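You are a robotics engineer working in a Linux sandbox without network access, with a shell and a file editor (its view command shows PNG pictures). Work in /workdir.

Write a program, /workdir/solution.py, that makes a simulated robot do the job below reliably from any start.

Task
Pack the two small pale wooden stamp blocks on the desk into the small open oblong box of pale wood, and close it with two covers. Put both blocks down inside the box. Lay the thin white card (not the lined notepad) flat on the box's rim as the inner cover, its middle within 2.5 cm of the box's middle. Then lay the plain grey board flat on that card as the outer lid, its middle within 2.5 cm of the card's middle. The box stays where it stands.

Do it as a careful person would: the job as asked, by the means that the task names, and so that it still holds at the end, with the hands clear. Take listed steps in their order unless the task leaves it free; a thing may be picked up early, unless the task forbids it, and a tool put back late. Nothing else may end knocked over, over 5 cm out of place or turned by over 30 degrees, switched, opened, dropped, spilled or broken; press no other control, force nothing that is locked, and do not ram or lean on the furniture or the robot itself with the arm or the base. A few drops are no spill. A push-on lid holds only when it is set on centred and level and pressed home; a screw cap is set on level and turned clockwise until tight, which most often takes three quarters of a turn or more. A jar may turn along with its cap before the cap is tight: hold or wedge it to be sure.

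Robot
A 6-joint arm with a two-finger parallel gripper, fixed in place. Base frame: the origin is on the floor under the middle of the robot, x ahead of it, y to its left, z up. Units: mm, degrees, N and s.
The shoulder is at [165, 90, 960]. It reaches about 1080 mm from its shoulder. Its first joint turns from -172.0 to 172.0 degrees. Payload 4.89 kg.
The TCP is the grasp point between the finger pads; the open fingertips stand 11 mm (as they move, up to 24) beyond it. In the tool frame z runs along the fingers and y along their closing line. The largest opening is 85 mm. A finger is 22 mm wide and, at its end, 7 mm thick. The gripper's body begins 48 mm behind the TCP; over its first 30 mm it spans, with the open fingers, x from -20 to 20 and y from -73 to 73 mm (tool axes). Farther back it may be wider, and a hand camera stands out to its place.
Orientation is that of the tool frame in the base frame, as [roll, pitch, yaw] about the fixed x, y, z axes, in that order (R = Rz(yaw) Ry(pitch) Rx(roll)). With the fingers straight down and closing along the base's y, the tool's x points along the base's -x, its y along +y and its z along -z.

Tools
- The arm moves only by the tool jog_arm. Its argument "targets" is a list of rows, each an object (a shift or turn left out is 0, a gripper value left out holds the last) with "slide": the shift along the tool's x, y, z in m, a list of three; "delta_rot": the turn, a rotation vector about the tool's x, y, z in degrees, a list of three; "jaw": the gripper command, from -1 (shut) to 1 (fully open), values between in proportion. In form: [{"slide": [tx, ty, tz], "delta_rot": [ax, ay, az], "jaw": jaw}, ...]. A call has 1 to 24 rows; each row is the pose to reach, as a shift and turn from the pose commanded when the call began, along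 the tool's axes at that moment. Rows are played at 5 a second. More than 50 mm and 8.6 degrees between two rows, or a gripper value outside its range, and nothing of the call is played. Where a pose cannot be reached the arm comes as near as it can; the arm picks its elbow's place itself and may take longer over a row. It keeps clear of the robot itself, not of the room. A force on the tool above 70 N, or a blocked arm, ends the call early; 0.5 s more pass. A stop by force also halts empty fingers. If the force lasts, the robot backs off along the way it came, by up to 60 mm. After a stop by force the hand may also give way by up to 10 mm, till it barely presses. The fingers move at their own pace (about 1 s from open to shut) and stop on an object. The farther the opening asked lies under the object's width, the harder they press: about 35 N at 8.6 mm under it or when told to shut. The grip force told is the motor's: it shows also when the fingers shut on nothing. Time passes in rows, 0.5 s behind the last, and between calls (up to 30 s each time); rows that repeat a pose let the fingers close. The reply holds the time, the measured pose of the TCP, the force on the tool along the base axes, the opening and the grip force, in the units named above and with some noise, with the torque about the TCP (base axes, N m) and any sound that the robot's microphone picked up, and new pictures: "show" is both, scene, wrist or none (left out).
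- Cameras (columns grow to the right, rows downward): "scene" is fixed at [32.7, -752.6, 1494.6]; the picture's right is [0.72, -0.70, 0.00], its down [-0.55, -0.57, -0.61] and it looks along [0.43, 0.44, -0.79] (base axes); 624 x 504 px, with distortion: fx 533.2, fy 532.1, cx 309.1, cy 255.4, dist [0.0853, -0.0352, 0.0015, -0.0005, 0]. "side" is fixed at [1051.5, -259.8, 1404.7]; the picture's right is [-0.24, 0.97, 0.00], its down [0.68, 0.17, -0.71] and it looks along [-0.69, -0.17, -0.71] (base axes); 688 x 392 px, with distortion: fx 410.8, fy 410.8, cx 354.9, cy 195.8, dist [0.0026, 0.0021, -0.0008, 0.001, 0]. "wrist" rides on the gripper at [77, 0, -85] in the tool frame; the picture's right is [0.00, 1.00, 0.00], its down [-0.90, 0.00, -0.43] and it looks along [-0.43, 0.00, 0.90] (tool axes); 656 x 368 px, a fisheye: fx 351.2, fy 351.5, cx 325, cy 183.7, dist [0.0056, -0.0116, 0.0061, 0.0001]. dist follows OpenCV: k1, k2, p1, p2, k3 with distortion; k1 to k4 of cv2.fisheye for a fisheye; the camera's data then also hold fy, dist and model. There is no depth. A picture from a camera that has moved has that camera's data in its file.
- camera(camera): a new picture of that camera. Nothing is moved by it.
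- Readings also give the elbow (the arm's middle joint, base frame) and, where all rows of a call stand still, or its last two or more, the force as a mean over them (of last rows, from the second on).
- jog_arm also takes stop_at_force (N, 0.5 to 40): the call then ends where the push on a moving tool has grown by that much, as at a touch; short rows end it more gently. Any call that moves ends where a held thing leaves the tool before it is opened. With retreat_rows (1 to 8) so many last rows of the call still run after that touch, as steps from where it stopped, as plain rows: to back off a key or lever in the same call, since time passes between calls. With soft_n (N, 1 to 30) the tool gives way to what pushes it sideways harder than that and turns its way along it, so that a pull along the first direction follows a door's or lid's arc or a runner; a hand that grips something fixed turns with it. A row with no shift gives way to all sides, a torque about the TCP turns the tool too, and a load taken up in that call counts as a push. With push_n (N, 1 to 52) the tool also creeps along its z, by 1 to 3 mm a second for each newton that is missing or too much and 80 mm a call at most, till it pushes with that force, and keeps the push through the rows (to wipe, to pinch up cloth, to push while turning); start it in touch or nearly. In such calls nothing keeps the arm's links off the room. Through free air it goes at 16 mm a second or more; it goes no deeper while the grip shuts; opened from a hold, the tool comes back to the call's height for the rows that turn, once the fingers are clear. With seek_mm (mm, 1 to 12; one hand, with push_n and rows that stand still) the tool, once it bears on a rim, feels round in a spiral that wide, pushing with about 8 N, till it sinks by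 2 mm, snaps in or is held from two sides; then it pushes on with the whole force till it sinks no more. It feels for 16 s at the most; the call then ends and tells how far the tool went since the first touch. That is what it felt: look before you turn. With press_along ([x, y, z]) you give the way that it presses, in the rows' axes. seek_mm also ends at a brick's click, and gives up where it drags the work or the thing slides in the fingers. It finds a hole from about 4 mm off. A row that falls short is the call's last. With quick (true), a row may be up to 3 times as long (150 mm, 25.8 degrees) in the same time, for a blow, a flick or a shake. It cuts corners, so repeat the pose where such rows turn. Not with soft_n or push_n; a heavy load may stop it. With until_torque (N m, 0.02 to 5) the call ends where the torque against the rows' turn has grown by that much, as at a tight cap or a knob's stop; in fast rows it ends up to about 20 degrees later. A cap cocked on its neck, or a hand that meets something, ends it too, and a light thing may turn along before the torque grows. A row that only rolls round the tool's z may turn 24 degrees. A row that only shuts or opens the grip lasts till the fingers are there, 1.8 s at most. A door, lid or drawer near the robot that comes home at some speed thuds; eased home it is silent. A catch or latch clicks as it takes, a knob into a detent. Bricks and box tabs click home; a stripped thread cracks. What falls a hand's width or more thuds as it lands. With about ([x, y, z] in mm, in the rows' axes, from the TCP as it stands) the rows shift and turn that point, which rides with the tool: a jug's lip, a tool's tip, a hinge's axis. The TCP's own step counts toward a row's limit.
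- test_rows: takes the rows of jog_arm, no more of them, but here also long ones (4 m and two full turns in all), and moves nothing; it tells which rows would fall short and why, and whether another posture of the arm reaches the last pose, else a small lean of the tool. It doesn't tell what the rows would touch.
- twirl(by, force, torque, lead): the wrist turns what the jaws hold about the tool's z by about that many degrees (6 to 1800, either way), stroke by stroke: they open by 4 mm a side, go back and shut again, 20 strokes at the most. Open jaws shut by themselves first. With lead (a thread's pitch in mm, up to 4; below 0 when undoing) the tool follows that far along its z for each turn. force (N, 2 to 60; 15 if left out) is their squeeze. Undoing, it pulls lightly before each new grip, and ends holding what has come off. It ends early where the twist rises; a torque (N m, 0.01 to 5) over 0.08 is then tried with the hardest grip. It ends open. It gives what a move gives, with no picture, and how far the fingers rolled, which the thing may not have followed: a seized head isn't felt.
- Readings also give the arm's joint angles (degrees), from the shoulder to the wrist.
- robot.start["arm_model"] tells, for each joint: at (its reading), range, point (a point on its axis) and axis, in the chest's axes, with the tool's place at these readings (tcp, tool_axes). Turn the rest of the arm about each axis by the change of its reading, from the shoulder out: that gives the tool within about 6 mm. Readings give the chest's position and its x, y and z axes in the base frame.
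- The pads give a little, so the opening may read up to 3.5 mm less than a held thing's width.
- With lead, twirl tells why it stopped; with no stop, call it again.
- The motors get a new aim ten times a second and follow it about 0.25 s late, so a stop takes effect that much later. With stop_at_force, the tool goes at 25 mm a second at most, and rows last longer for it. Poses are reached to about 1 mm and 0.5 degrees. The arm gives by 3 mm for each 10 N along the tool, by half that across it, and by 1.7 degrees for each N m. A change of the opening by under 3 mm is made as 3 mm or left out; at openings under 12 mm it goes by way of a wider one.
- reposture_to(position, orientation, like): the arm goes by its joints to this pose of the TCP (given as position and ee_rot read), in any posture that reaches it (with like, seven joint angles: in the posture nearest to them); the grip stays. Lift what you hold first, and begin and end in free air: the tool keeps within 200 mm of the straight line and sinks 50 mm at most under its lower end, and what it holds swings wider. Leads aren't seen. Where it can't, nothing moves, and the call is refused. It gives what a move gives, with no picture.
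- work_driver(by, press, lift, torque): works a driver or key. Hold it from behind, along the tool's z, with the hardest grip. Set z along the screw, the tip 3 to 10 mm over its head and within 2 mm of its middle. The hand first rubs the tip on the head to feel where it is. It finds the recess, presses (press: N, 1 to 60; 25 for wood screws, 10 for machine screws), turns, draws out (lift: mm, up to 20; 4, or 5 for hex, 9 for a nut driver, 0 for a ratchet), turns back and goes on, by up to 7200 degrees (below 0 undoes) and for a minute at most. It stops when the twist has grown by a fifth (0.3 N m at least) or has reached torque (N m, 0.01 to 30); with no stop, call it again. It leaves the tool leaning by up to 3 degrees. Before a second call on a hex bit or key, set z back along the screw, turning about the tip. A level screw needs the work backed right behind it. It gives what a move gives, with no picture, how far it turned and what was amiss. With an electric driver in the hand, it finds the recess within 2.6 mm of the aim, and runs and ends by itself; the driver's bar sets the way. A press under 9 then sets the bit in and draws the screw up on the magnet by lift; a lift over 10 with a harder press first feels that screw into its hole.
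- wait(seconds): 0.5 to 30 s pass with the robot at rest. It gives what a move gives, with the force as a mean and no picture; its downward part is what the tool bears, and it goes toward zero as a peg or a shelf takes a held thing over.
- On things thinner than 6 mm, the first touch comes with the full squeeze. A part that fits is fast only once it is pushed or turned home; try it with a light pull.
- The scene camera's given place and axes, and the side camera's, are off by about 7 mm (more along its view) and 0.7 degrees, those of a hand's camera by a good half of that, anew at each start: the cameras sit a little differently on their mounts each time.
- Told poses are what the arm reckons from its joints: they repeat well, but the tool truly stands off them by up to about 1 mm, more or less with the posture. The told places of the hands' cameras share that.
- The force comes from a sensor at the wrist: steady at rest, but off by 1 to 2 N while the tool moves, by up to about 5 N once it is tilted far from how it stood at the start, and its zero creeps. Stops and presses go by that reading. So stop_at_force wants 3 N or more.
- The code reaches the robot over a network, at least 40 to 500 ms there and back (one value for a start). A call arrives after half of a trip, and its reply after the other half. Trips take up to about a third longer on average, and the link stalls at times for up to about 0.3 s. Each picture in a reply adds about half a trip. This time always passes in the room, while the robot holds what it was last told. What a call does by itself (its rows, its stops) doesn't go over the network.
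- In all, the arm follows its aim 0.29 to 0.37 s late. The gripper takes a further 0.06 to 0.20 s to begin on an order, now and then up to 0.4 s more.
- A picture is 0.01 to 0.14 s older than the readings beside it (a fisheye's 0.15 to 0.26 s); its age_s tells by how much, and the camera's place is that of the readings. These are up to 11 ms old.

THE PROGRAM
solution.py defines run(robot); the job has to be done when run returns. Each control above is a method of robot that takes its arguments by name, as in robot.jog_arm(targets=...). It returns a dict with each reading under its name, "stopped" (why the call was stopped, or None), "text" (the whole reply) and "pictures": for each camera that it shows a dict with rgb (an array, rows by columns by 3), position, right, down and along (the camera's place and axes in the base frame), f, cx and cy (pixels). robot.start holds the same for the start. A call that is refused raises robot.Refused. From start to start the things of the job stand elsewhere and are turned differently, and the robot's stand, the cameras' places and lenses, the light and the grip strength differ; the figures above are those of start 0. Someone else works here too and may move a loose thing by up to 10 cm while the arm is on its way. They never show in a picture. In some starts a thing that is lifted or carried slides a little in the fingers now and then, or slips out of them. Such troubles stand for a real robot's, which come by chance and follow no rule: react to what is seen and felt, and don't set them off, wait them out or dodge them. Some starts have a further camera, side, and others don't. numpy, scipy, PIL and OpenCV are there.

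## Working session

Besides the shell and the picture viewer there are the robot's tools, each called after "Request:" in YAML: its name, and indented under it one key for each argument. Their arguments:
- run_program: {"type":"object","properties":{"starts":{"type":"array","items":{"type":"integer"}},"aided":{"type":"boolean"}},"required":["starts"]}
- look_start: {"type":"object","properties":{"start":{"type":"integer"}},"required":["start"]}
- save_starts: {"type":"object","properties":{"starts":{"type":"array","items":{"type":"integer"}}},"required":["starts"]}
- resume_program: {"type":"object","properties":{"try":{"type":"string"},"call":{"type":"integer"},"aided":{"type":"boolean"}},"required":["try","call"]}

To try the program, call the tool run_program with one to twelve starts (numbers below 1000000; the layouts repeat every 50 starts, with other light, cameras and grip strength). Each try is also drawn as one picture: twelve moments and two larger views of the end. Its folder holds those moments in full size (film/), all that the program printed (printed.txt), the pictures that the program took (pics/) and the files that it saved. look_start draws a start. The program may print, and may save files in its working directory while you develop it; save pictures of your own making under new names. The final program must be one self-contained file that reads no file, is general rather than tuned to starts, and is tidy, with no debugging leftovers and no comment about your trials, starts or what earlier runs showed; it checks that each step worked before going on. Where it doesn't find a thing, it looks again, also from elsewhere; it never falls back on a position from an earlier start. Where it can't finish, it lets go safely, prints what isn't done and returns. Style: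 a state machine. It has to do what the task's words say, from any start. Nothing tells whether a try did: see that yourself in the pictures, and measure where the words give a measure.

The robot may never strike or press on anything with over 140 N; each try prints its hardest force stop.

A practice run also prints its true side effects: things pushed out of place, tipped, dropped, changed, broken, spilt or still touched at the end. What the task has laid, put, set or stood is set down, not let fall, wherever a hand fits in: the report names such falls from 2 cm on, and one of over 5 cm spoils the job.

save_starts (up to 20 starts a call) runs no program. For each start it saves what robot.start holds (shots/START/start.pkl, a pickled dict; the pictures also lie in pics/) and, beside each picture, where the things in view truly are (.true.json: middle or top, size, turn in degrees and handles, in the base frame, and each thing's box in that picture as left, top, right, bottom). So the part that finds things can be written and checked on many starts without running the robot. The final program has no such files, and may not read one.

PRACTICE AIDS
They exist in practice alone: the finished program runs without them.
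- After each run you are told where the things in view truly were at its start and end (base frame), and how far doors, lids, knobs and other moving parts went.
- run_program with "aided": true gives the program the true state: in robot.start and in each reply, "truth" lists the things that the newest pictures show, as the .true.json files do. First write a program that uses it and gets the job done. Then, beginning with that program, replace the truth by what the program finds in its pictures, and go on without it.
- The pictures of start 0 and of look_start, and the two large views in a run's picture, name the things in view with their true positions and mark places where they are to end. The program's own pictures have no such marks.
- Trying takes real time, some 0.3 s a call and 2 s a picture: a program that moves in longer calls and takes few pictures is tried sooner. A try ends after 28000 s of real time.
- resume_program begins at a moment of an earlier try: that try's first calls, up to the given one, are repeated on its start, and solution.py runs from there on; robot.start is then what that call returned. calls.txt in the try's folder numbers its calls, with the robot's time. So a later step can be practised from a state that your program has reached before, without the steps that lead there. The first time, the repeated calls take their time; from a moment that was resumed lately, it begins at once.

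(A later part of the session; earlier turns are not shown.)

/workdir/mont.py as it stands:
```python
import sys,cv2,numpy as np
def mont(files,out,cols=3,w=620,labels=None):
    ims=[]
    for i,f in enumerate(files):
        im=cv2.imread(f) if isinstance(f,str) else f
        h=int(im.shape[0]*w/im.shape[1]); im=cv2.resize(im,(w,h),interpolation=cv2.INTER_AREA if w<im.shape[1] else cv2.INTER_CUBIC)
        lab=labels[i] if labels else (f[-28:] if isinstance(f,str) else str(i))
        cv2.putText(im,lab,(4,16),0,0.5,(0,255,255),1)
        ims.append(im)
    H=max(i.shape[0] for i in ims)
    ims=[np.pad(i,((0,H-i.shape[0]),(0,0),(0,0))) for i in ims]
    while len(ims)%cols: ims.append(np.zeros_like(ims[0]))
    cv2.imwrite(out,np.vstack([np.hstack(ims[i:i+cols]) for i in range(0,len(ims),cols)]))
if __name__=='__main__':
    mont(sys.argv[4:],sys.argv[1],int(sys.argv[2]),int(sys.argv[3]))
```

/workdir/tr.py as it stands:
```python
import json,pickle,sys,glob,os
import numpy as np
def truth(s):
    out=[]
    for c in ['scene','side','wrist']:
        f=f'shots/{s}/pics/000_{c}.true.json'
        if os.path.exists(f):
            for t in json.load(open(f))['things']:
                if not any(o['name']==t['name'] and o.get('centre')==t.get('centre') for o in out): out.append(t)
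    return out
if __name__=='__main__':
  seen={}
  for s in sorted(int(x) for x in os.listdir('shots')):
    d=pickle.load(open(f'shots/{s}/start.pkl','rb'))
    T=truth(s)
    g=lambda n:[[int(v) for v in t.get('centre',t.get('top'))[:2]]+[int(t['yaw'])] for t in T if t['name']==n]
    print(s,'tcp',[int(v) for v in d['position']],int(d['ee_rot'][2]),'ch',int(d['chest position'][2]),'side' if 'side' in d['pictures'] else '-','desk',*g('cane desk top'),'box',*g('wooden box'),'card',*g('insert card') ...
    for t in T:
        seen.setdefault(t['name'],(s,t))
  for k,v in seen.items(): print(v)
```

```bash
cd /workdir; cat > tr2.py <<'EOF'
from tr import *
from scipy.spatial.transform import Rotation as Rot
for s in sorted(int(x) for x in os.listdir('shots')):
    d=pickle.load(open(f'shots/{s}/start.pkl','rb'))
    T=truth(s)
    dk=[t for t in T if t['name']=='cane desk top'][0]['top']
    g=lambda n:[(int(t['centre'][0]-dk[0]),int(t['centre'][1]-dk[1]-300))+((int(t['yaw']),) if 'yaw' in t else ()) for t in T if t['name']==n]
    R=Rot.from_euler('xyz',d['ee_rot'],degrees=True).as_matrix()
    w=d['pictures']['wrist']
    print(s,[int(v) for v in dk],'box',*g('wooden box'),'card',*g('insert card'),'bd',*g('cover board'),'st',*g('wooden stamp'),'| L',*g('desk lamp shade'),*g('desk lamp'),'S',*g('acrylic file sorter'),'| cam',np.round(R.T@(w['position']-d['position'])).astype(int),np.round(R.T@w['along'],2)[[0,2]],w['rgb'].shape[:2],int(w['f']),w['model'][0], 'tcp',[int(v) for v in d['position']])
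EOF
python3 tr2.py
```

```text
0 [150, -695, 735] box (579, -44, 5) card (430, -32, 0) bd (146, -138, 0) st (271, -190, 69) (452, -124, -82) | L S | cam [ 77  -1 -84] [-0.43  0.9 ] (368, 656) 351 f tcp [438, -237, 988]
1 [50, -695, 735] box (688, -46, 5) card (353, -85, 0) bd (168, -37, 0) st (261, -191, -11) (150, -148, -1) | L S | cam [ 76  -1 -84] [-0.43  0.9 ] (368, 656) 351 f tcp [198, -468, 1026]
2 [150, -745, 735] box (581, -83, 5) card (378, -65, 0) bd (243, -148, 0) st (415, -160, 39) (331, -207, 0) | L S (-265, -140, -3) | cam [ 78  -1 -84] [-0.43  0.9 ] (368, 656) 351 f tcp [148, -449, 936]
3 [150, -745, 735] box (583, -53, 5) card (352, -23, 0) bd (105, -53, 0) st (530, -159, 143) (270, -162, 150) | L S | cam [ 76  -1 -84] [-0.43  0.9 ] (368, 656) 351 f tcp [14, -775, 1124]
4 [100, -745, 735] box (622, -82, 5) card (218, -120, 0) bd (9, -122, 0) st (339, -119, 5) (412, 5, -156) | L (586, -199) S | cam [ 77  -1 -84] [-0.43  0.9 ] (368, 656) 351 f tcp [343, -422, 953]
5 [50, -795, 735] box (645, -42, 5) card (400, -21, 0) bd (80, -100, 0) st (354, -101, -105) (223, -175, -52) | L S (-265, -140, -3) | cam [ 76   0 -84] [-0.43  0.9 ] (368, 656) 351 f tcp [5, -474, 937]
6 [150, -745, 735] box (691, -82, 5) card (509, -67, 0) bd (11, -72, 0) st (330, -97, -5) (132, -199, -97) | L S (-265, -140, -3) | cam [ 77   1 -84] [-0.43  0.9 ] (368, 656) 351 f tcp [126, -551, 1007]
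7 [100, -795, 735] box (567, -82, 5) card (368, -63, 0) bd (72, -63, 0) st (257, -170, 106) (378, -180, 130) | L (586, -199) S | cam [ 76   1 -84] [-0.43  0.9 ] (368, 656) 351 f tcp [334, -540, 939]
8 [50, -745, 735] box (620, -84, 5) card (432, -10, 0) bd (179, -54, 0) st (519, -90, 84) (373, -171, 141) | L S | cam [ 78   0 -84] [-0.43  0.9 ] (368, 656) 351 f tcp [212, -608, 981]
9 [100, -745, 735] box (458, -161, 5) card (417, -19, 0) bd (41, -79, 0) st (226, -186, 175) (212, -31, -110) | L S | cam [ 76   1 -84] [-0.43  0.9 ] (368, 656) 351 f tcp [266, -563, 994]
10 [50, -795, 735] box (603, -44, 5) card (392, -18, 0) bd (32, -39, 0) st (423, -134, -71) (161, -159, -165) | L (586, -199) (665, -225, -108) S | cam [ 76   1 -84] [-0.43  0.9 ] (368, 656) 351 f tcp [378, -511, 961]
11 [100, -795, 735] box (628, -78, 5) card (441, -55, 0) bd (91, -83, 0) st (321, -54, 158) (112, -233, -82) | L S | cam [ 78   0 -84] [-0.43  0.9 ] (368, 656) 351 f tcp [306, -439, 957]
12 [150, -795, 735] box (567, -65, 5) card (408, -16, 0) bd (124, -109, 0) st (389, -112, 98) (273, -54, 162) | L S | cam [ 76  -1 -84] [-0.43  0.9 ] (368, 656) 351 f tcp [609, -8, 967]
13 [100, -795, 735] box (675, -56, 5) card (226, -178, 0) bd (149, -46, 0) st (548, -95, -134) (407, -65, 156) | L S (-265, -140, -3) | cam [ 78   0 -84] [-0.43  0.9 ] (368, 656) 351 f tcp [168, -466, 1040]
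14 [150, -695, 735] box (564, -55, 5) card (373, -90, 0) bd (49, -162, 0) st (433, -210, -164) (318, -179, 41) | L S | cam [ 77   1 -83] [-0.43  0.9 ] (368, 656) 351 f tcp [328, -402, 1019]
15 [50, -745, 735] box (649, -78, 5) card (358, -6, 0) bd (89, -51, 0) st (514, -167, -174) (339, -158, 132) | L (586, -199) S | cam [ 76   0 -84] [-0.43  0.9 ] (368, 656) 351 f tcp [270, -498, 987]
16 [50, -795, 735] box (569, -67, 5) card (318, -49, 0) bd (129, -38, 0) st (399, -138, 176) (155, -181, 174) | L (586, -199) (665, -225, -108) S | cam [ 76   1 -84] [-0.43  0.9 ] (368, 656) 351 f tcp [417, -457, 971]
17 [50, -745, 735] box (572, -72, 5) card (402, -93, 0) bd (64, -91, 0) st (260, -214, 99) (244, -123, -93) | L (586, -199) S | cam [ 76   0 -84] [-0.43  0.9 ] (368, 656) 351 f tcp [252, -487, 970]
18 [100, -745, 735] box (510, -82, 5) card (314, -24, 0) bd (174, -88, 0) st (458, -401, 90) (257, -211, -130) | L (586, -199) S | cam [ 78   0 -84] [-0.43  0.9 ] (368, 656) 351 f tcp [519, -325, 985]
19 [100, -695, 735] box (651, -71, 5) card (363, -50, 0) bd (151, -48, 0) st (497, -86, 89) (170, -211, 98) | L S | cam [ 77   1 -84] [-0.43  0.9 ] (368, 656) 351 f tcp [255, -519, 1044]
20 [50, -795, 735] box (560, -68, 5) card (372, -20, 0) bd (19, -122, 0) st (476, -190, 158) (174, -157, 154) | L S | cam [ 77   1 -84] [-0.43  0.9 ] (368, 656) 351 f tcp [-48, -558, 1124]
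21 [50, -795, 735] box (471, -148, 5) card (407, -25, 0) bd (2, -73, 0) st (248, -212, -54) (286, -150, -8) | L S | cam [ 76   1 -84] [-0.43  0.9 ] (368, 656) 351 f tcp [340, -307, 956]
22 [100, -695, 735] box (461, -176, 5) card (423, -33, 0) bd (62, -95, 0) st (457, -416, -125) (313, -35, 52) | L S (-265, -140, -3) | cam [ 76   0 -84] [-0.43  0.9 ] (368, 656) 351 f tcp [123, -457, 934]
23 [100, -795, 735] box (628, -74, 5) card (332, -150, 0) bd (147, -24, 0) st (226, -144, 148) (498, -110, 97) | L S (-265, -140, -3) | cam [ 78   0 -84] [-0.43  0.9 ] (368, 656) 351 f tcp [161, -447, 1037]
24 [100, -695, 735] box (612, -67, 5) card (422, -28, 0) bd (141, -83, 0) st (277, -90, -81) (305, -173, 165) | L S | cam [ 76   1 -84] [-0.43  0.9 ] (368, 656) 351 f tcp [513, -69, 940]
25 [50, -745, 735] box (608, -76, 5) card (368, -105, 0) bd (18, -78, 0) st (470, -129, 67) (215, -17, 117) | L S (-265, -140, -3) | cam [ 76   0 -84] [-0.43  0.9 ] (368, 656) 351 f tcp [83, -636, 975]
26 [150, -745, 735] box (550, -60, 5) card (372, -105, 0) bd (-24, -116, 0) st (231, -210, -44) (274, -1, 54) | L S | cam [ 76  -1 -84] [-0.43  0.9 ] (368, 656) 351 f tcp [421, -159, 1033]
27 [100, -745, 735] box (676, -83, 5) card (289, -85, 0) bd (86, -54, 0) st (536, -98, 11) (429, -135, -165) | L (586, -199) S | cam [ 77   1 -84] [-0.43  0.9 ] (368, 656) 351 f tcp [440, -349, 1022]
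28 [100, -795, 735] box (638, -58, 5) card (462, -66, 0) bd (42, -123, 0) st (230, -165, 60) (208, -56, -76) | L S | cam [ 78   1 -84] [-0.43  0.9 ] (368, 656) 351 f tcp [648, 201, 867]
29 [100, -795, 735] box (688, -62, 5) card (194, -7, 0) bd (47, -167, 0) st (231, -168, 100) (495, -170, 101) | L S | cam [ 77  -1 -85] [-0.43  0.9 ] (368, 656) 351 f tcp [330, -412, 1003]
30 [100, -695, 735] box (655, -56, 5) card (334, -189, 0) bd (64, -118, 0) st (254, -92, 167) (506, -74, -18) | L S | cam [ 78   0 -84] [-0.43  0.9 ] (368, 656) 351 f tcp [590, -106, 1015]
31 [100, -695, 735] box (641, -65, 5) card (392, -106, 0) bd (60, -122, 0) st (521, -187, 146) (213, -196, 11) | L S | cam [ 76   1 -84] [-0.43  0.9 ] (368, 656) 351 f tcp [477, -18, 1026]
32 [100, -745, 735] box (654, -64, 5) card (483, -89, 0) bd (36, -139, 0) st (461, -185, 167) (323, -141, -176) | L S | cam [ 78   0 -84] [-0.43  0.9 ] (368, 656) 351 f tcp [18, -473, 1044]
33 [150, -745, 735] box (546, -62, 5) card (366, -85, 0) bd (127, -45, 0) st (383, 0, 60) (217, -22, 131) | L S (-265, -140, -3) | cam [ 77   1 -84] [-0.43  0.9 ] (368, 656) 351 f tcp [75, -439, 913]
34 [150, -695, 735] box (691, -57, 5) card (482, -107, 0) bd (15, -105, 0) st (342, -142, -83) (169, -183, 156) | L S | cam [ 76  -1 -84] [-0.43  0.9 ] (368, 656) 351 f tcp [508, -208, 1003]
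35 [100, -745, 735] box (546, -50, 5) card (290, -35, 0) bd (47, -131, 0) st (242, -175, -86) (157, -143, -135) | L S | cam [ 78  -1 -84] [-0.43  0.9 ] (368, 656) 351 f tcp [92, -509, 1031]
36 [50, -745, 735] box (560, -49, 5) card (341, -57, 0) bd (14, -108, 0) st (516, -214, 5) (253, -174, -115) | L S | cam [ 78   0 -84] [-0.43  0.9 ] (368, 656) 351 f tcp [473, -212, 1021]
37 [100, -795, 735] box (680, -84, 5) card (380, -126, 0) bd (188, -31, 0) st (434, -215, -89) (525, -198, 28) | L (586, -199) S | cam [ 77  -1 -84] [-0.43  0.9 ] (368, 656) 351 f tcp [331, -485, 988]
38 [50, -695, 735] box (577, -58, 5) card (392, -74, 0) bd (190, -123, 0) st (425, -154, -29) (504, -183, 91) | L (586, -199) S | cam [ 76   1 -84] [-0.43  0.9 ] (368, 656) 351 f tcp [354, -408, 975]
39 [100, -745, 735] box (542, -67, 5) card (256, -153, 0) bd (-18, -46, 0) st (433, -157, -84) (374, -176, -95) | L S | cam [ 77   0 -84] [-0.43  0.9 ] (368, 656) 351 f tcp [-75, -772, 1124]
```

```bash
cd /workdir; mkdir -p dev; cat > dev/explib.py <<'EOF'
import numpy as np, pickle, time
from scipy.spatial.transform import Rotation as Rot

def rot(axis,deg): 
    a=np.array(axis,float); return Rot.from_rotvec(a/np.linalg.norm(a)*np.radians(deg)).as_matrix()
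DOWN=np.array([[0,1,0],[1,0,0],[0,0,-1.]])  # columns: x=+y, y=+x, z=-z
class Arm:
    def __init__(s,robot):
        s.r=robot; s.take(robot.start)
    def take(s,d):
        s.d=d; s.p=np.array(d['position'],float); s.R=Rot.from_euler('xyz',d['ee_rot'],degrees=True).as_matrix(); return d
    def go(s,p=None,R=None,jaw=None,step=40,turn=7,hold=0,**kw):
        p=s.p if p is None else np.array(p,float); R=s.R if R is None else R
        while True:
            dp=s.R.T@(p-s.p); rv=Rot.from_matrix(s.R.T@R).as_rotvec(degrees=True)
            n=int(max(1,np.ceil(np.linalg.norm(dp)/step),np.ceil(np.linalg.norm(rv)/turn)))
            m=min(n,24-hold)
            rows=[{'slide':list(dp*(i+1)/n/1000),'delta_rot':list(rv*(i+1)/n)} for i in range(m)]
            rows+=[dict(rows[-1]) for _ in range(hold)]
            if jaw is not None:
                for r in rows: r['jaw']=jaw/42.5-1
            d=s.take(s.r.jog_arm(targets=rows,**kw))
            if m==n or d['stopped']: return d
    def say(s,tag):
        d=s.d; print(tag,'t',d['t'],'p',d['position'],'rot',d['ee_rot'],'F',d['ft_force'],'T',d['ft_torque'],'w',d['grip_width'],'gf',d['gripper_force'],'q',d['joint angles'],'stop',d['stopped'])
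EOF
cat > dev/e1.py <<'EOF'
def run(robot):
    a=Arm(robot); log=[]
    def pic(tag,c='wrist'):
        d=robot.camera(camera=c); log.append((tag,d)); return d
    a.go([a.p[0],a.p[1],1170]); a.say('up'); print(a.d['text'])
    a.go([350,-400,1170]); a.go(R=DOWN); a.say('s1')
    d=pic('s1'); print({k:v for k,v in d.items() if k!='pictures'})
    a.go([350,-500,1100],rot([1,0,0],15)@DOWN); a.say('s2'); pic('s2')
    a.go([550,-500,1100],rot([1,0,0],15)@DOWN); a.say('s3'); pic('s3')
    a.go([400,-450,950],rot([1,0,0],15)@DOWN); a.say('s4'); pic('s4')
    a.go([700,-420,900],DOWN); a.say('s5'); pic('s5');pic('s5','side');pic('s5','scene')
    a.go([729,-439,830],DOWN,jaw=45); a.say('s6'); pic('s6')
    a.go([580,-400,830],DOWN,jaw=0); a.say('s7'); pic('s7')
    a.go([580,-300,830],DOWN,jaw=85)
    H=rot([1,0,0],-90)@rot([0,0,1],90)@DOWN
    a.go(R=rot([0,0,1],90)@DOWN); a.say('s8')
    a.go([580,-300,830],H); a.say('h')
    a.go([580,-340,736],H); a.say('h2'); pic('h2');pic('h2','side');pic('h2','scene')
    a.go(jaw=0,hold=5);pic('h3');pic('h3','side');pic('h3','scene')
    pickle.dump(log,open('log.pkl','wb'))
EOF
cat dev/explib.py dev/e1.py > solution.py
```

```text
(no output)
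```

Request:
run_program:
  starts: [0]
  aided: true

```text
start 0: the program ran to its end; ended at 34 s after 29 calls; force stops 0; side effects: none; picture: runs/003_start0/film.png
truly, at the start (base frame, mm): wooden stamp middle [421.0, -585.0, 746.0], turned 69.0 degrees; wooden box middle [729.0, -439.0, 760.0], turned 5.0 degrees; wooden stamp middle [602.0, -519.0, 746.0], turned -82.0 degrees; insert card middle [580.0, -427.0, 735.0], turned 0.0 degrees; cane desk top top [150.0, -695.0, 735.0], turned 0.0 degrees; cover board middle [296.0, -533.0, 737.0], turned 0.0 degrees
truly, at the end (base frame, mm): wooden stamp middle [421.0, -585.0, 746.0], turned 69.0 degrees; wooden box middle [729.0, -439.0, 760.0], turned 5.0 degrees; wooden stamp middle [602.0, -519.0, 746.0], turned -82.0 degrees; insert card middle [580.0, -427.0, 735.0], turned 0.0 degrees; cane desk top top [150.0, -695.0, 735.0], turned 0.0 degrees; cover board middle [296.0, -533.0, 737.0], turned 0.0 degrees; desk lamp shade middle [736.0, -594.0, 923.0], turned to -0.0 degrees (shut 0.0, open 50.0); desk lamp button middle [786.0, -611.0, 767.0], slid to -0.0 (shut 0.0, open 2.0); desk lamp middle [815.0, -620.0, 885.0], turned -108.0 degrees
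truly, parts that move: desk lamp shade turns from 0 (shut) to 50 (open) degrees: -0 at the start, -0 to -0 on the way, -0 at the end; desk lamp button slides from 0 (shut) to 2 (open) mm: -0 at the start, -0 to -0 on the way, -0 at the end
5.0, 785.0]}, {'name': 'wooden stamp', 'centre': [602.0, -519.0, 746.0], 'size': [48.0, 34.0, 23.0], 'yaw': -82.0, 'tilt': 0, 'foot_top_z': [735.0, 758.0]}, {'name': 'insert card', 'centre': [580.0, -427.0, 735.0], 'size': [148.0, 105.0, 1.0], 'yaw': 0.0, 'tilt': 0, 'foot_top_z': [735.0, 736.0]}, {'name': 'cane desk top', 'top': [150.0, -695.0, 735.0], 'size': [1440.0, 600.0], 'yaw': 0.0}, {'name': 'cover board', 'centre': [296.0, -533.0, 737.0], 'size': [120.0, 160.0, 4.0], 'yaw': 0.0, 'tilt': 0, 'foot_top_z': [735.0, 739.0]}, {'name': 'file folder', 'centre': [18.0, -544.0, 987.0], 'size': [14.0, 235.0, 300.0], 'yaw': -3.0, 'tilt': 0, 'foot_top_z': [837.0, 1137.0]}, {'name': 'file folder', 'centre': [2.0, -549.0, 984.0], 'size': [12.0, 225.0, 295.0], 'yaw': -3.0, 'tilt': 0, 'foot_top_z': [837.0, 1132.0]}, {'name': 'spiral notebook', 'centre': [-14.0, -553.0, 977.0], 'size': [16.0, 215.0, 280.0], 'yaw': -3.0, 'tilt': 0, 'foot_top_z': [837.0, 1117.0]}]}
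s2 t 8.1 p [350.4, -499.5, 1099.8] rot [-180.0, -15.0, 90.1] F [-0.2, -0.1, 0.0] T [0.02, -0.01, 0.0] w 85.2 gf 0.1 q [-74.9, 17.8, 0.0, 73.1, 76.4, 86.2, 14.5] stop None
s3 t 10.7 p [549.7, -501.1, 1100.6] rot [-180.0, -14.8, 90.1] F [0.1, 0.4, -0.5] T [-0.05, 0.01, 0.01] w 85.2 gf 0.0 q [-59.3, 35.7, 0.0, 46.7, 69.5, 82.6, 29.7] stop None
s4 t 13.5 p [400.4, -449.3, 949.2] rot [180.0, -15.1, 90.1] F [0.3, 0.3, -0.2] T [-0.01, 0.04, 0.01] w 85.2 gf 0.1 q [-69.0, 19.6, 0.0, 93.4, 98.8, 84.6, 20.2] stop None
s5 t 16.6 p [699.0, -421.5, 899.7] rot [-179.8, 0.0, 89.8] F [0.2, -0.4, 0.3] T [0.04, 0.04, 0.0] w 85.2 gf 0.2 q [-43.4, 42.2, 0.0, 67.6, 109.7, 90.1, 46.7] stop None
s6 t 18.9 p [729.9, -437.3, 830.7] rot [-179.8, 0.1, 89.8] F [0.0, 0.0, 0.3] T [0.0, 0.02, 0.0] w 45.1 gf 0.1 q [-42.7, 50.8, 0.0, 62.6, 113.4, 90.1, 47.4] stop None
s7 t 20.6 p [579.4, -401.3, 829.2] rot [179.7, -0.2, 90.4] F [0.6, -0.2, -0.1] T [0.03, 0.09, 0.01] w 0.0 gf 27.8 q [-49.6, 33.5, 0.0, 94.9, 128.5, 89.6, 40.0] stop None
s8 t 25.2 p [580.9, -299.8, 829.9] rot [179.7, 0.0, 180.0] F [-0.1, 0.0, 0.2] T [-0.01, -0.01, 0.0] w 85.2 gf 0.0 q [-42.9, 27.6, 0.0, 104.8, 132.2, 89.8, -42.9] stop None
h t 28.4 p [579.5, -299.6, 830.2] rot [-93.6, 0.2, 179.9] F [-1.4, -1.7, 2.4] T [0.25, 0.04, 0.23] w 85.2 gf 0.0 q [-21.2, 67.0, 0.0, 98.7, 245.8, 158.6, -80.7] stop None
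h2 t 29.3 p [579.7, -306.2, 813.8] rot [-92.8, 0.1, 179.9] F [-1.7, -1.7, 2.4] T [0.27, 0.05, 0.27] w 85.2 gf 0.0 q [-21.9, 69.8, 0.0, 96.1, 248.5, 158.1, -83.0] stop None
```

```bash
cd /workdir; ls -R runs/003_start0; cut -c1-600 runs/003_start0/printed.txt | head -40; cut -c1-300 runs/003_start0/calls.txt | tail -12; ls
```

```text
runs/003_start0:
calls.txt
film
film.png
log.pkl
pics
printed.txt
solution.py

runs/003_start0/film:
00_0s.png
01_7s.png
02_7s.png
03_13s.png
04_17s.png
05_17s.png
06_25s.png
07_25s.png
08_30s.png
09_33s.png
10_33s.png
11_34s.png

runs/003_start0/pics:
000_scene.json
000_scene.png
000_side.json
000_side.png
000_wrist.json
000_wrist.png
005_wrist.json
005_wrist.png
007_wrist.json
007_wrist.png
009_wrist.json
009_wrist.png
012_wrist.json
012_wrist.png
014_wrist.json
014_wrist.png
015_side.json
015_side.png
016_scene.json
016_scene.png
018_wrist.json
018_wrist.png
020_wrist.json
020_wrist.png
026_wrist.json
026_wrist.png
027_side.json
027_side.png
028_scene.json
028_scene.png
030_wrist.json
030_wrist.png
031_side.json
031_side.png
032_scene.json
032_scene.png
up t 1.6 p [438.6, -237.5, 1170.4] rot [-179.9, 0.1, 179.9] F [0.3, 0.1, -0.4] T [-0.02, 0.07, -0.01] w 85.2 gf 0.0 q [-49.5, -8.8, 0.0, 94.1, 85.4, 90.1, -49.5] stop None
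t: 1.6
position: [438.6, -237.5, 1170.4]
ee_rot: [-179.9, 0.1, 179.9]
ft_force: [0.3, 0.1, -0.4]
ft_torque: [-0.02, 0.07, -0.01]
grip_width: 85.2
gripper_force: 0.0
joint angles: [-49.5, -8.8, 0.0, 94.1, 85.4, 90.1, -49.5]
elbow: [22.9, 54.2, 1380.0]
joints allow a turn about the tool's z of: [220.0, -120.0]
chest position: [-0.1, 0.1, 960.3]
chest axes: [[1.0, 0.0, 0.0], [0.0, 1.0, 0.0], [0.0, 0.0, 1.0]]
s1 t 6.5 p [349.7, -400.2, 1169.5] rot [-180.0, 0.1, 89.9] F [0.3, 0.0, 0.0] T [-0.02, 0.08, 0.0] w 85.2 gf 0.0 q [-69.8, -2.1, 0.0, 88.2, 86.1, 90.1, 20.3] stop None
{'stopped': None, 'text': 'taken', 'taken': '', 'truth': [{'name': 'wooden stamp', 'centre': [421.0, -585.0, 746.0], 'size': [48.0, 34.0, 23.0], 'yaw': 69.0, 'tilt': 0, 'foot_top_z': [735.0, 758.0]}, {'name': 'wooden box', 'centre': [729.0, -439.0, 760.0], 'size': [130.0, 70.0, 50.0], 'yaw': 5.0, 'tilt': 0, 'foot_top_z': [735.0, 785.0]}, {'name': 'wooden stamp', 'centre': [602.0, -519.0, 746.0], 'size': [48.0, 34.0, 23.0], 'yaw': -82.0, 'tilt': 0, 'foot_top_z': [735.0, 758.0]}, {'name': 'insert card', 'centre': [580.0, -427.0, 735.0], 'size': [148.0, 105.0, 1.0], 'yaw': 0.0, 'tilt': 0, 'foot_t
s2 t 8.1 p [350.4, -499.5, 1099.8] rot [-180.0, -15.0, 90.1] F [-0.2, -0.1, 0.0] T [0.02, -0.01, 0.0] w 85.2 gf 0.1 q [-74.9, 17.8, 0.0, 73.1, 76.4, 86.2, 14.5] stop None
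s3 t 10.7 p [549.7, -501.1, 1100.6] rot [-180.0, -14.8, 90.1] F [0.1, 0.4, -0.5] T [-0.05, 0.01, 0.01] w 85.2 gf 0.0 q [-59.3, 35.7, 0.0, 46.7, 69.5, 82.6, 29.7] stop None
s4 t 13.5 p [400.4, -449.3, 949.2] rot [180.0, -15.1, 90.1] F [0.3, 0.3, -0.2] T [-0.01, 0.04, 0.01] w 85.2 gf 0.1 q [-69.0, 19.6, 0.0, 93.4, 98.8, 84.6, 20.2] stop None
s5 t 16.6 p [699.0, -421.5, 899.7] rot [-179.8, 0.0, 89.8] F [0.2, -0.4, 0.3] T [0.04, 0.04, 0.0] w 85.2 gf 0.2 q [-43.4, 42.2, 0.0, 67.6, 109.7, 90.1, 46.7] stop None
s6 t 18.9 p [729.9, -437.3, 830.7] rot [-179.8, 0.1, 89.8] F [0.0, 0.0, 0.3] T [0.0, 0.02, 0.0] w 45.1 gf 0.1 q [-42.7, 50.8, 0.0, 62.6, 113.4, 90.1, 47.4] stop None
s7 t 20.6 p [579.4, -401.3, 829.2] rot [179.7, -0.2, 90.4] F [0.6, -0.2, -0.1] T [0.03, 0.09, 0.01] w 0.0 gf 27.8 q [-49.6, 33.5, 0.0, 94.9, 128.5, 89.6, 40.0] stop None
s8 t 25.2 p [580.9, -299.8, 829.9] rot [179.7, 0.0, 180.0] F [-0.1, 0.0, 0.2] T [-0.01, -0.01, 0.0] w 85.2 gf 0.0 q [-42.9, 27.6, 0.0, 104.8, 132.2, 89.8, -42.9] stop None
h t 28.4 p [579.5, -299.6, 830.2] rot [-93.6, 0.2, 179.9] F [-1.4, -1.7, 2.4] T [0.25, 0.04, 0.23] w 85.2 gf 0.0 q [-21.2, 67.0, 0.0, 98.7, 245.8, 158.6, -80.7] stop None
h2 t 29.3 p [579.7, -306.2, 813.8] rot [-92.8, 0.1, 179.9] F [-1.7, -1.7, 2.4] T [0.27, 0.05, 0.27] w 85.2 gf 0.0 q [-21.9, 69.8, 0.0, 96.1, 248.5, 158.1, -83.0] stop None
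18 20.6 s camera
19 21.9 s jog_arm
20 25.2 s jog_arm
21 28.4 s jog_arm
22 29.3 s jog_arm
23 29.4 s camera
24 29.7 s camera
25 29.8 s camera
26 32.9 s jog_arm
27 33.2 s camera
28 33.3 s camera
29 33.4 s camera
dev
mont.py
pics
runs
shots
solution.py
start0
tr.py
tr2.py
v
```

View /workdir/runs/003_start0/film.png

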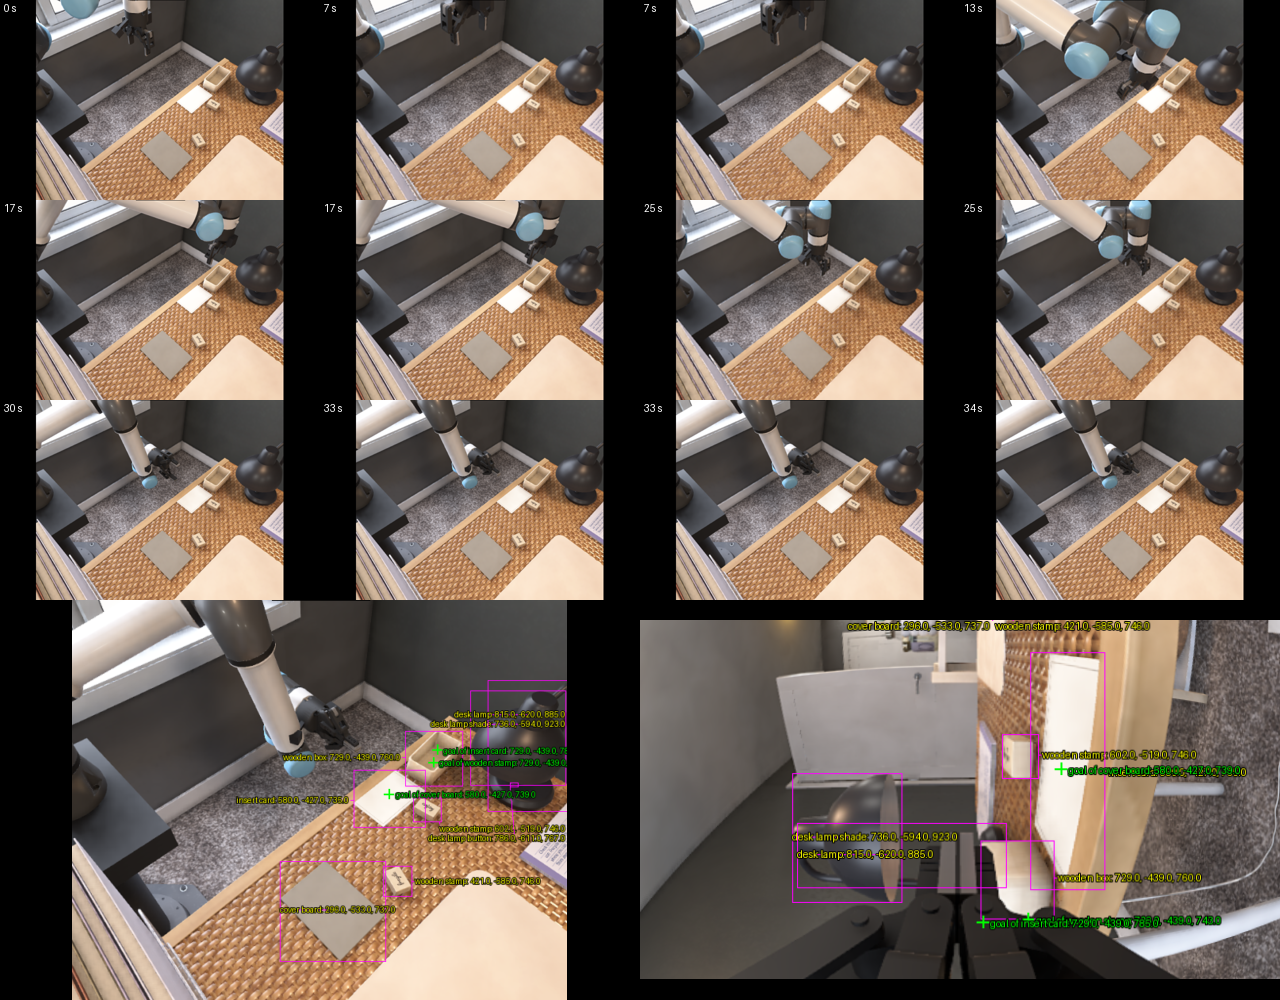

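```bash
cd /workdir; python3 mont.py v/a.png 2 900 runs/003_start0/pics/0{05,07,09,12,14,18,20,26}_wrist.png; python3 -c "
import pickle
L=pickle.load(open('runs/003_start0/log.pkl','rb'))
print(L[0][1].keys(), L[0][1]['pictures']['wrist'].keys())
"
```

```text
dict_keys(['stopped', 'text', 'taken', 'truth', 'pictures']) dict_keys(['position', 'right', 'down', 'along', 'f', 'cx', 'cy', 'fy', 'dist', 'model', 'age_s', 'rgb'])
```

View /workdir/v/a.png

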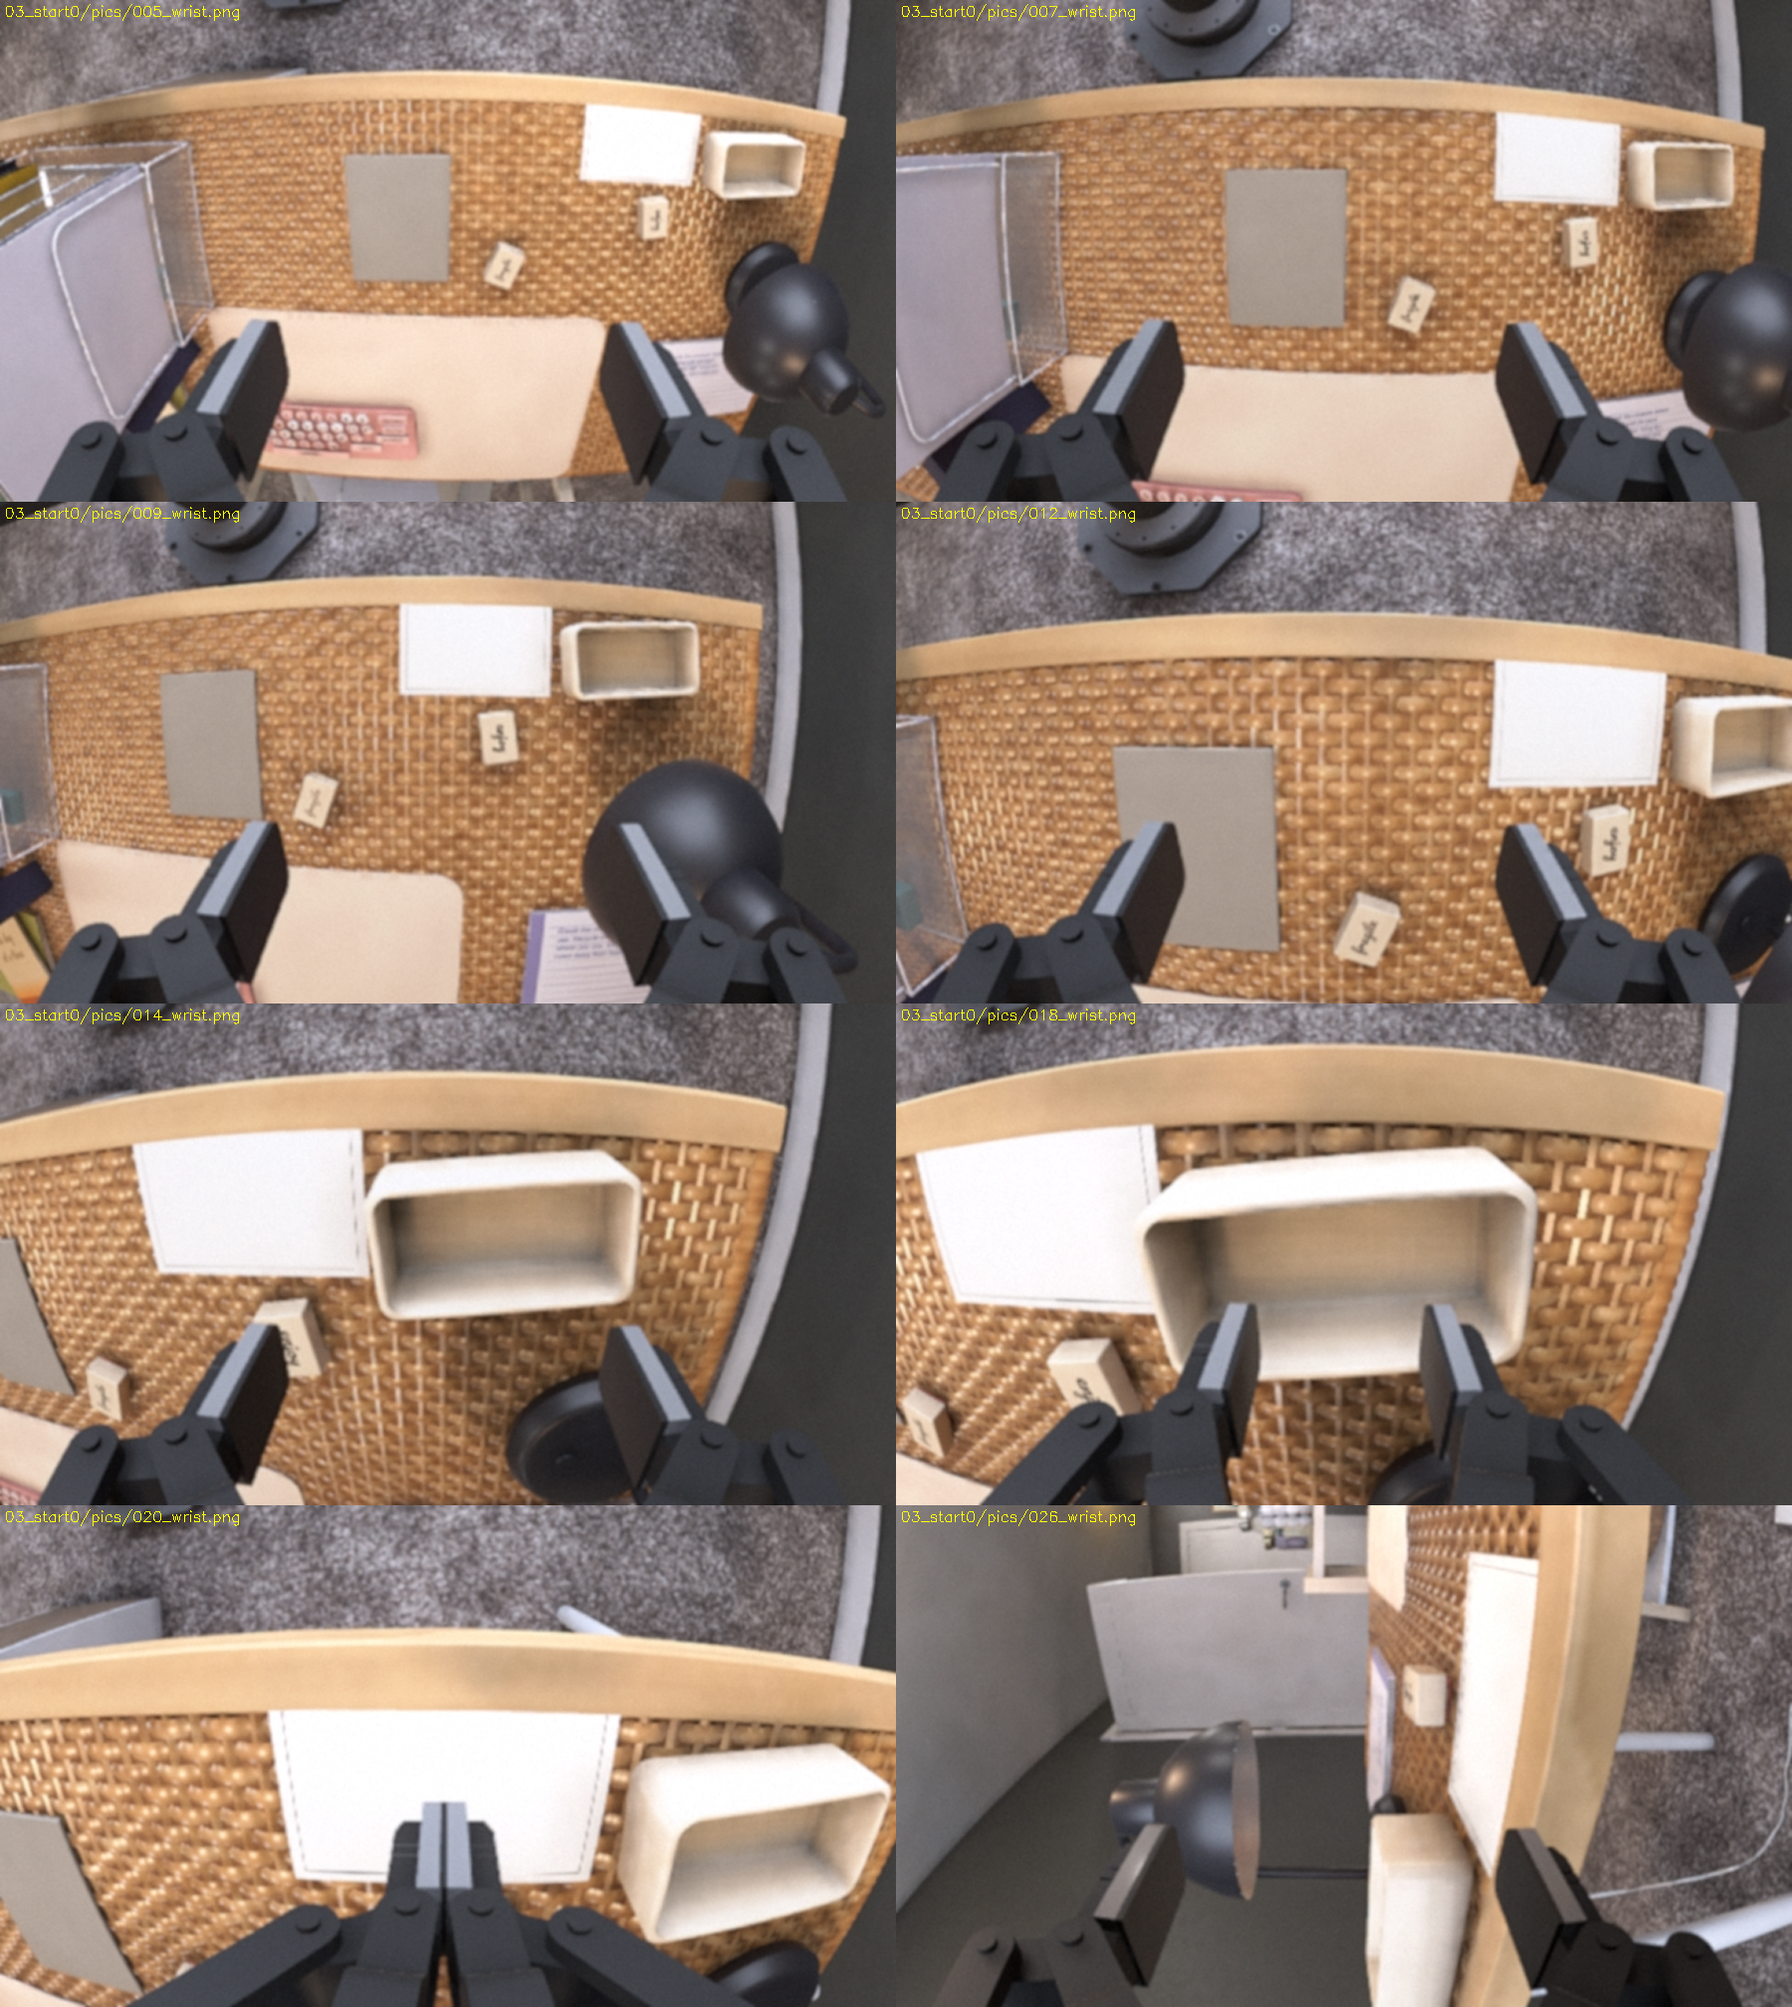

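```bash
cd /workdir; cat > dev/cam.py <<'EOF'
import numpy as np, cv2, json
class Cam:
    def __init__(s,d):
        s.p=np.array(d['position'],float); s.R=np.array([d['right'],d['down'],d['along']],float)
        u,_,v=np.linalg.svd(s.R); s.R=u@v
        s.f=np.array([d['f'],d.get('fy',d['f'])]); s.c=np.array([d['cx'],d['cy']]); s.k=np.array(d.get('dist',[0]*5),float); s.fish=d.get('model')=='fisheye'; s.rgb=d.get('rgb')
    def proj(s,P):
        q=(np.asarray(P,float)-s.p)@s.R.T
        if s.fish:
            r=np.hypot(q[...,0],q[...,1])+1e-9; t=np.arctan2(r,q[...,2]); t2=t*t
            td=t*(1+t2*(s.k[0]+t2*(s.k[1]+t2*(s.k[2]+t2*s.k[3]))))
            return q[...,:2]*(td/r)[...,None]*s.f+s.c
        x=q[...,0]/q[...,2]; y=q[...,1]/q[...,2]; r2=x*x+y*y; k=s.k
        g=1+r2*(k[0]+r2*(k[1]+r2*k[4]))
        return np.stack([x*g+2*k[2]*x*y+k[3]*(r2+2*x*x),y*g+k[2]*(r2+2*y*y)+2*k[3]*x*y],-1)*s.f+s.c
    def ortho(s,x0,x1,y0,y1,z,res=1.0):
        X,Y=np.meshgrid(np.arange(x0,x1,res),np.arange(y1,y0,-res))
        uv=s.proj(np.stack([X,Y,np.full_like(X,z,dtype=float)],-1)).astype(np.float32)
        return cv2.remap(s.rgb,uv[...,0],uv[...,1],cv2.INTER_CUBIC)
def load(png):
    d=json.load(open(png[:-4]+'.json')); d['rgb']=cv2.imread(png)[...,::-1].copy(); return Cam(d)
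def grid(im,x0,y1,res,step=20):
    im=im.copy()
    for x in np.arange(np.ceil(x0/step)*step,x0+im.shape[1]*res,step):
        u=int(round((x-x0)/res)); cv2.line(im,(u,0),(u,8),(0,255,0)); cv2.putText(im,str(int(x)),(u-12,20),0,0.35,(0,255,0))
    for y in np.arange(np.floor(y1/step)*step,y1-im.shape[0]*res,-step):
        v=int(round((y1-y)/res)); cv2.line(im,(0,v),(8,v),(0,255,0)); cv2.putText(im,str(int(y)),(10,v+4),0,0.35,(0,255,0))
    return im
EOF
cat > dev/e2.py <<'EOF'
def run(robot):
    a=Arm(robot); log=[]
    def pic(tag,c='wrist'):
        d=robot.camera(camera=c); log.append((tag,d)); return d
    def touch(tag,d,f=4):
        robot.wait(seconds=0.5)
        a.go(a.p+np.array(d,float),step=4,stop_at_force=f); a.say(tag)
        a.take(robot.wait(seconds=0.5)); a.say('  rest')
    a.go([440,-440,800],DOWN,jaw=0,hold=2); a.go([440,-440,770],DOWN,hold=1); a.say('above')
    touch('desk',[0,0,-20]); a.go([440,-440,770],DOWN)
    a.go([440,-380,770],DOWN); touch('trim',[0,0,-20]); a.go([440,-380,770],DOWN)
    a.go([440,-335,770],DOWN); a.go([440,-335,750],DOWN); touch('front',[0,-40,0]); a.go([440,-335,750],DOWN);a.go([440,-335,790],DOWN)
    a.go([580,-455,790],DOWN,jaw=60,hold=2); a.go([580,-455,765],DOWN,hold=1); pic('c0')
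    touch('card',[0,0,-20])
    a.go(a.p+[0,20,0],step=4,push_n=5); a.say('drag');pic('c1')
    a.go(a.p+[0,15,0],step=4,push_n=5); a.say('drag');pic('c2')
    a.go(a.p+[0,0,40],DOWN); a.go([580,-420,880],DOWN,jaw=85,hold=2); d=pic('c3'); print([t for t in d['truth'] if 'card' in t['name']])
    pic('c3','side')
    # which level poses are reachable
    for flip in (0,1):
      for x in (300,400,500,600):
        for head in (-30,-45,-60,-75,-90,-110):
          z=np.array([np.cos(np.radians(head)),np.sin(np.radians(head)),0]); y=np.array([0,0,1. if flip else -1.]); R=np.stack([np.cross(y,z),y,z],1)
          p=np.array([x,-360,736.])
          r=robot.test_rows(targets=[{'slide':list(a.R.T@(p-a.p)/1000),'delta_rot':list(Rot.from_matrix(a.R.T@R).as_rotvec(degrees=True))}])
          print(flip,x,head,r['text'].replace('\n',' | '))
    print(r)
    pickle.dump(log,open('log.pkl','wb'))
EOF
cat dev/explib.py dev/e2.py > solution.py
python3 - <<'EOF'
import sys; sys.path.insert(0,'dev')
from cam import *
c=load('runs/003_start0/pics/018_wrist.png')
a=grid(c.ortho(640,820,-500,-350,785,0.25),640,-350,0.25,10)
c=load('runs/003_start0/pics/020_wrist.png')
b=grid(c.ortho(490,670,-500,-350,735,0.25),490,-350,0.25,10)
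cv2.imwrite('v/a.png',np.hstack([a,b])[...,::-1])
EOF
```

```text
(no output)
```

Request:
run_program:
  starts: [0]
  aided: true

```text
start 0: the program ran to its end; ended at 40 s after 80 calls; force stops 0; side effects: none; picture: runs/004_start0/film.png
truly, at the start (base frame, mm): wooden stamp middle [421.0, -585.0, 746.0], turned 69.0 degrees; wooden box middle [729.0, -439.0, 760.0], turned 5.0 degrees; wooden stamp middle [602.0, -519.0, 746.0], turned -82.0 degrees; insert card middle [580.0, -427.0, 735.0], turned 0.0 degrees; cane desk top top [150.0, -695.0, 735.0], turned 0.0 degrees; cover board middle [296.0, -533.0, 737.0], turned 0.0 degrees
truly, at the end (base frame, mm): wooden stamp middle [421.0, -585.0, 746.0], turned 69.0 degrees; wooden box middle [729.0, -439.0, 760.0], turned 5.0 degrees; wooden stamp middle [602.0, -519.0, 746.0], turned -82.0 degrees; insert card middle [580.0, -393.0, 735.0], turned 0.0 degrees; cane desk top top [150.0, -695.0, 735.0], turned 0.0 degrees; cover board middle [296.0, -533.0, 737.0], turned 0.0 degrees; desk lamp shade middle [736.0, -594.0, 923.0], turned to -0.0 degrees (shut 0.0, open 50.0); desk lamp button middle [786.0, -611.0, 767.0], slid to -0.0 (shut 0.0, open 2.0); desk lamp middle [815.0, -620.0, 885.0], turned -108.0 degrees; notepad middle [765.0, -795.0, 739.0], turned 0.0 degrees
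truly, parts that move: desk lamp shade turns from 0 (shut) to 50 (open) degrees: -0 at the start, -0 to -0 on the way, -0 at the end; desk lamp button slides from 0 (shut) to 2 (open) mm: -0 at the start, -0 to -0 on the way, -0 at the end; keyboard delete key slides from 0 (shut) to 2 (open) mm: -0 at the start, -0 to -0 on the way, -0 at the end
its end (1 is at the shoulder); short by 4.0 mm and 2.0 degrees; another posture of the arm reaches the last pose)
1 600 -45 every row is in reach
1 600 -60 every row is in reach
1 600 -75 every row is in reach
1 600 -90 every row is in reach
1 600 -110 would fall short: row 1 (row 1: the arm would meet the robot's body; short by 18.0 mm and 15.0 degrees; no clear posture reaches the last pose from here; it does with the tool turned by [14.0, -5.0, 0.0] degrees about the base axes)
{'stopped': None, 'text': "would fall short: row 1 (row 1: the arm would meet the robot's body; short by 18.0 mm and 15.0 degrees; no clear posture reaches the last pose from here; it does with the tool turned by [14.0, -5.0, 0.0] degrees about the base axes)", 'would fall short': "row 1 (row 1: the arm would meet the robot's body; short by 18.0 mm and 15.0 degrees; no clear posture reaches the last pose from here; it does with the tool turned by [14.0, -5.0, 0.0] degrees about the base axes)", 'truth': [{'name': 'wooden stamp', 'centre': [421.0, -585.0, 746.0], 'size': [48.0, 34.0, 23.0], 'yaw': 69.0, 'tilt': 0, 'foot_top_z': [735.0, 758.0]}, {'name': 'wooden box', 'centre': [729.0, -439.0, 760.0], 'size': [130.0, 70.0, 50.0], 'yaw': 5.0, 'tilt': 0, 'foot_top_z': [735.0, 785.0]}, {'name': 'wooden stamp', 'centre': [602.0, -519.0, 746.0], 'size': [48.0, 34.0, 23.0], 'yaw': -82.0, 'tilt': 0, 'foot_top_z': [735.0, 758.0]}, {'name': 'insert card', 'centre':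 [580.0, -393.0, 735.0], 'size': [148.0, 105.0, 1.0], 'yaw': 0.0, 'tilt': 0, 'foot_top_z': [735.0, 736.0]}, {'name': 'cane desk top', 'top': [150.0, -695.0, 735.0], 'size': [1440.0, 600.0], 'yaw': 0.0}, {'name': 'cover board', 'centre': [296.0, -533.0, 737.0], 'size': [120.0, 160.0, 4.0], 'yaw': 0.0, 'tilt': 0, 'foot_top_z': [735.0, 739.0]}, {'name': 'desk lamp shade', 'centre': [736.0, -594.0, 923.0], 'handles': [[736.0, -594.0, 990.0]], 'moves': 'turns', 'axis': [0.31, 0.95, 0.0], 'pivot': [758.0, -601.0, 1007.0], 'now': -0.0, 'shut_open': [0.0, 50.0]}, {'name': 'desk lamp button', 'centre': [786.0, -611.0, 767.0], 'handles': [[786.0, -611.0, 770.0]], 'moves': 'slides', 'axis': [0.0, 0.0, -1.0], 'now': -0.0, 'shut_open': [0.0, 2.0]}, {'name': 'desk lamp', 'centre': [815.0, -620.0, 885.0], 'size': [140.0, 140.0, 300.0], 'yaw': -108.0, 'tilt': 0, 'foot_top_z': [735.0, 1035.0]}, {'name': 'notepad', 'centre': [765.0, -795.0, 739.0], 'size': [235.0, 160.0, 8.0], 'yaw': 0.0, 'tilt': 0, 'foot_top_z': [735.0, 743.0]}], 'pictures': {}}
```

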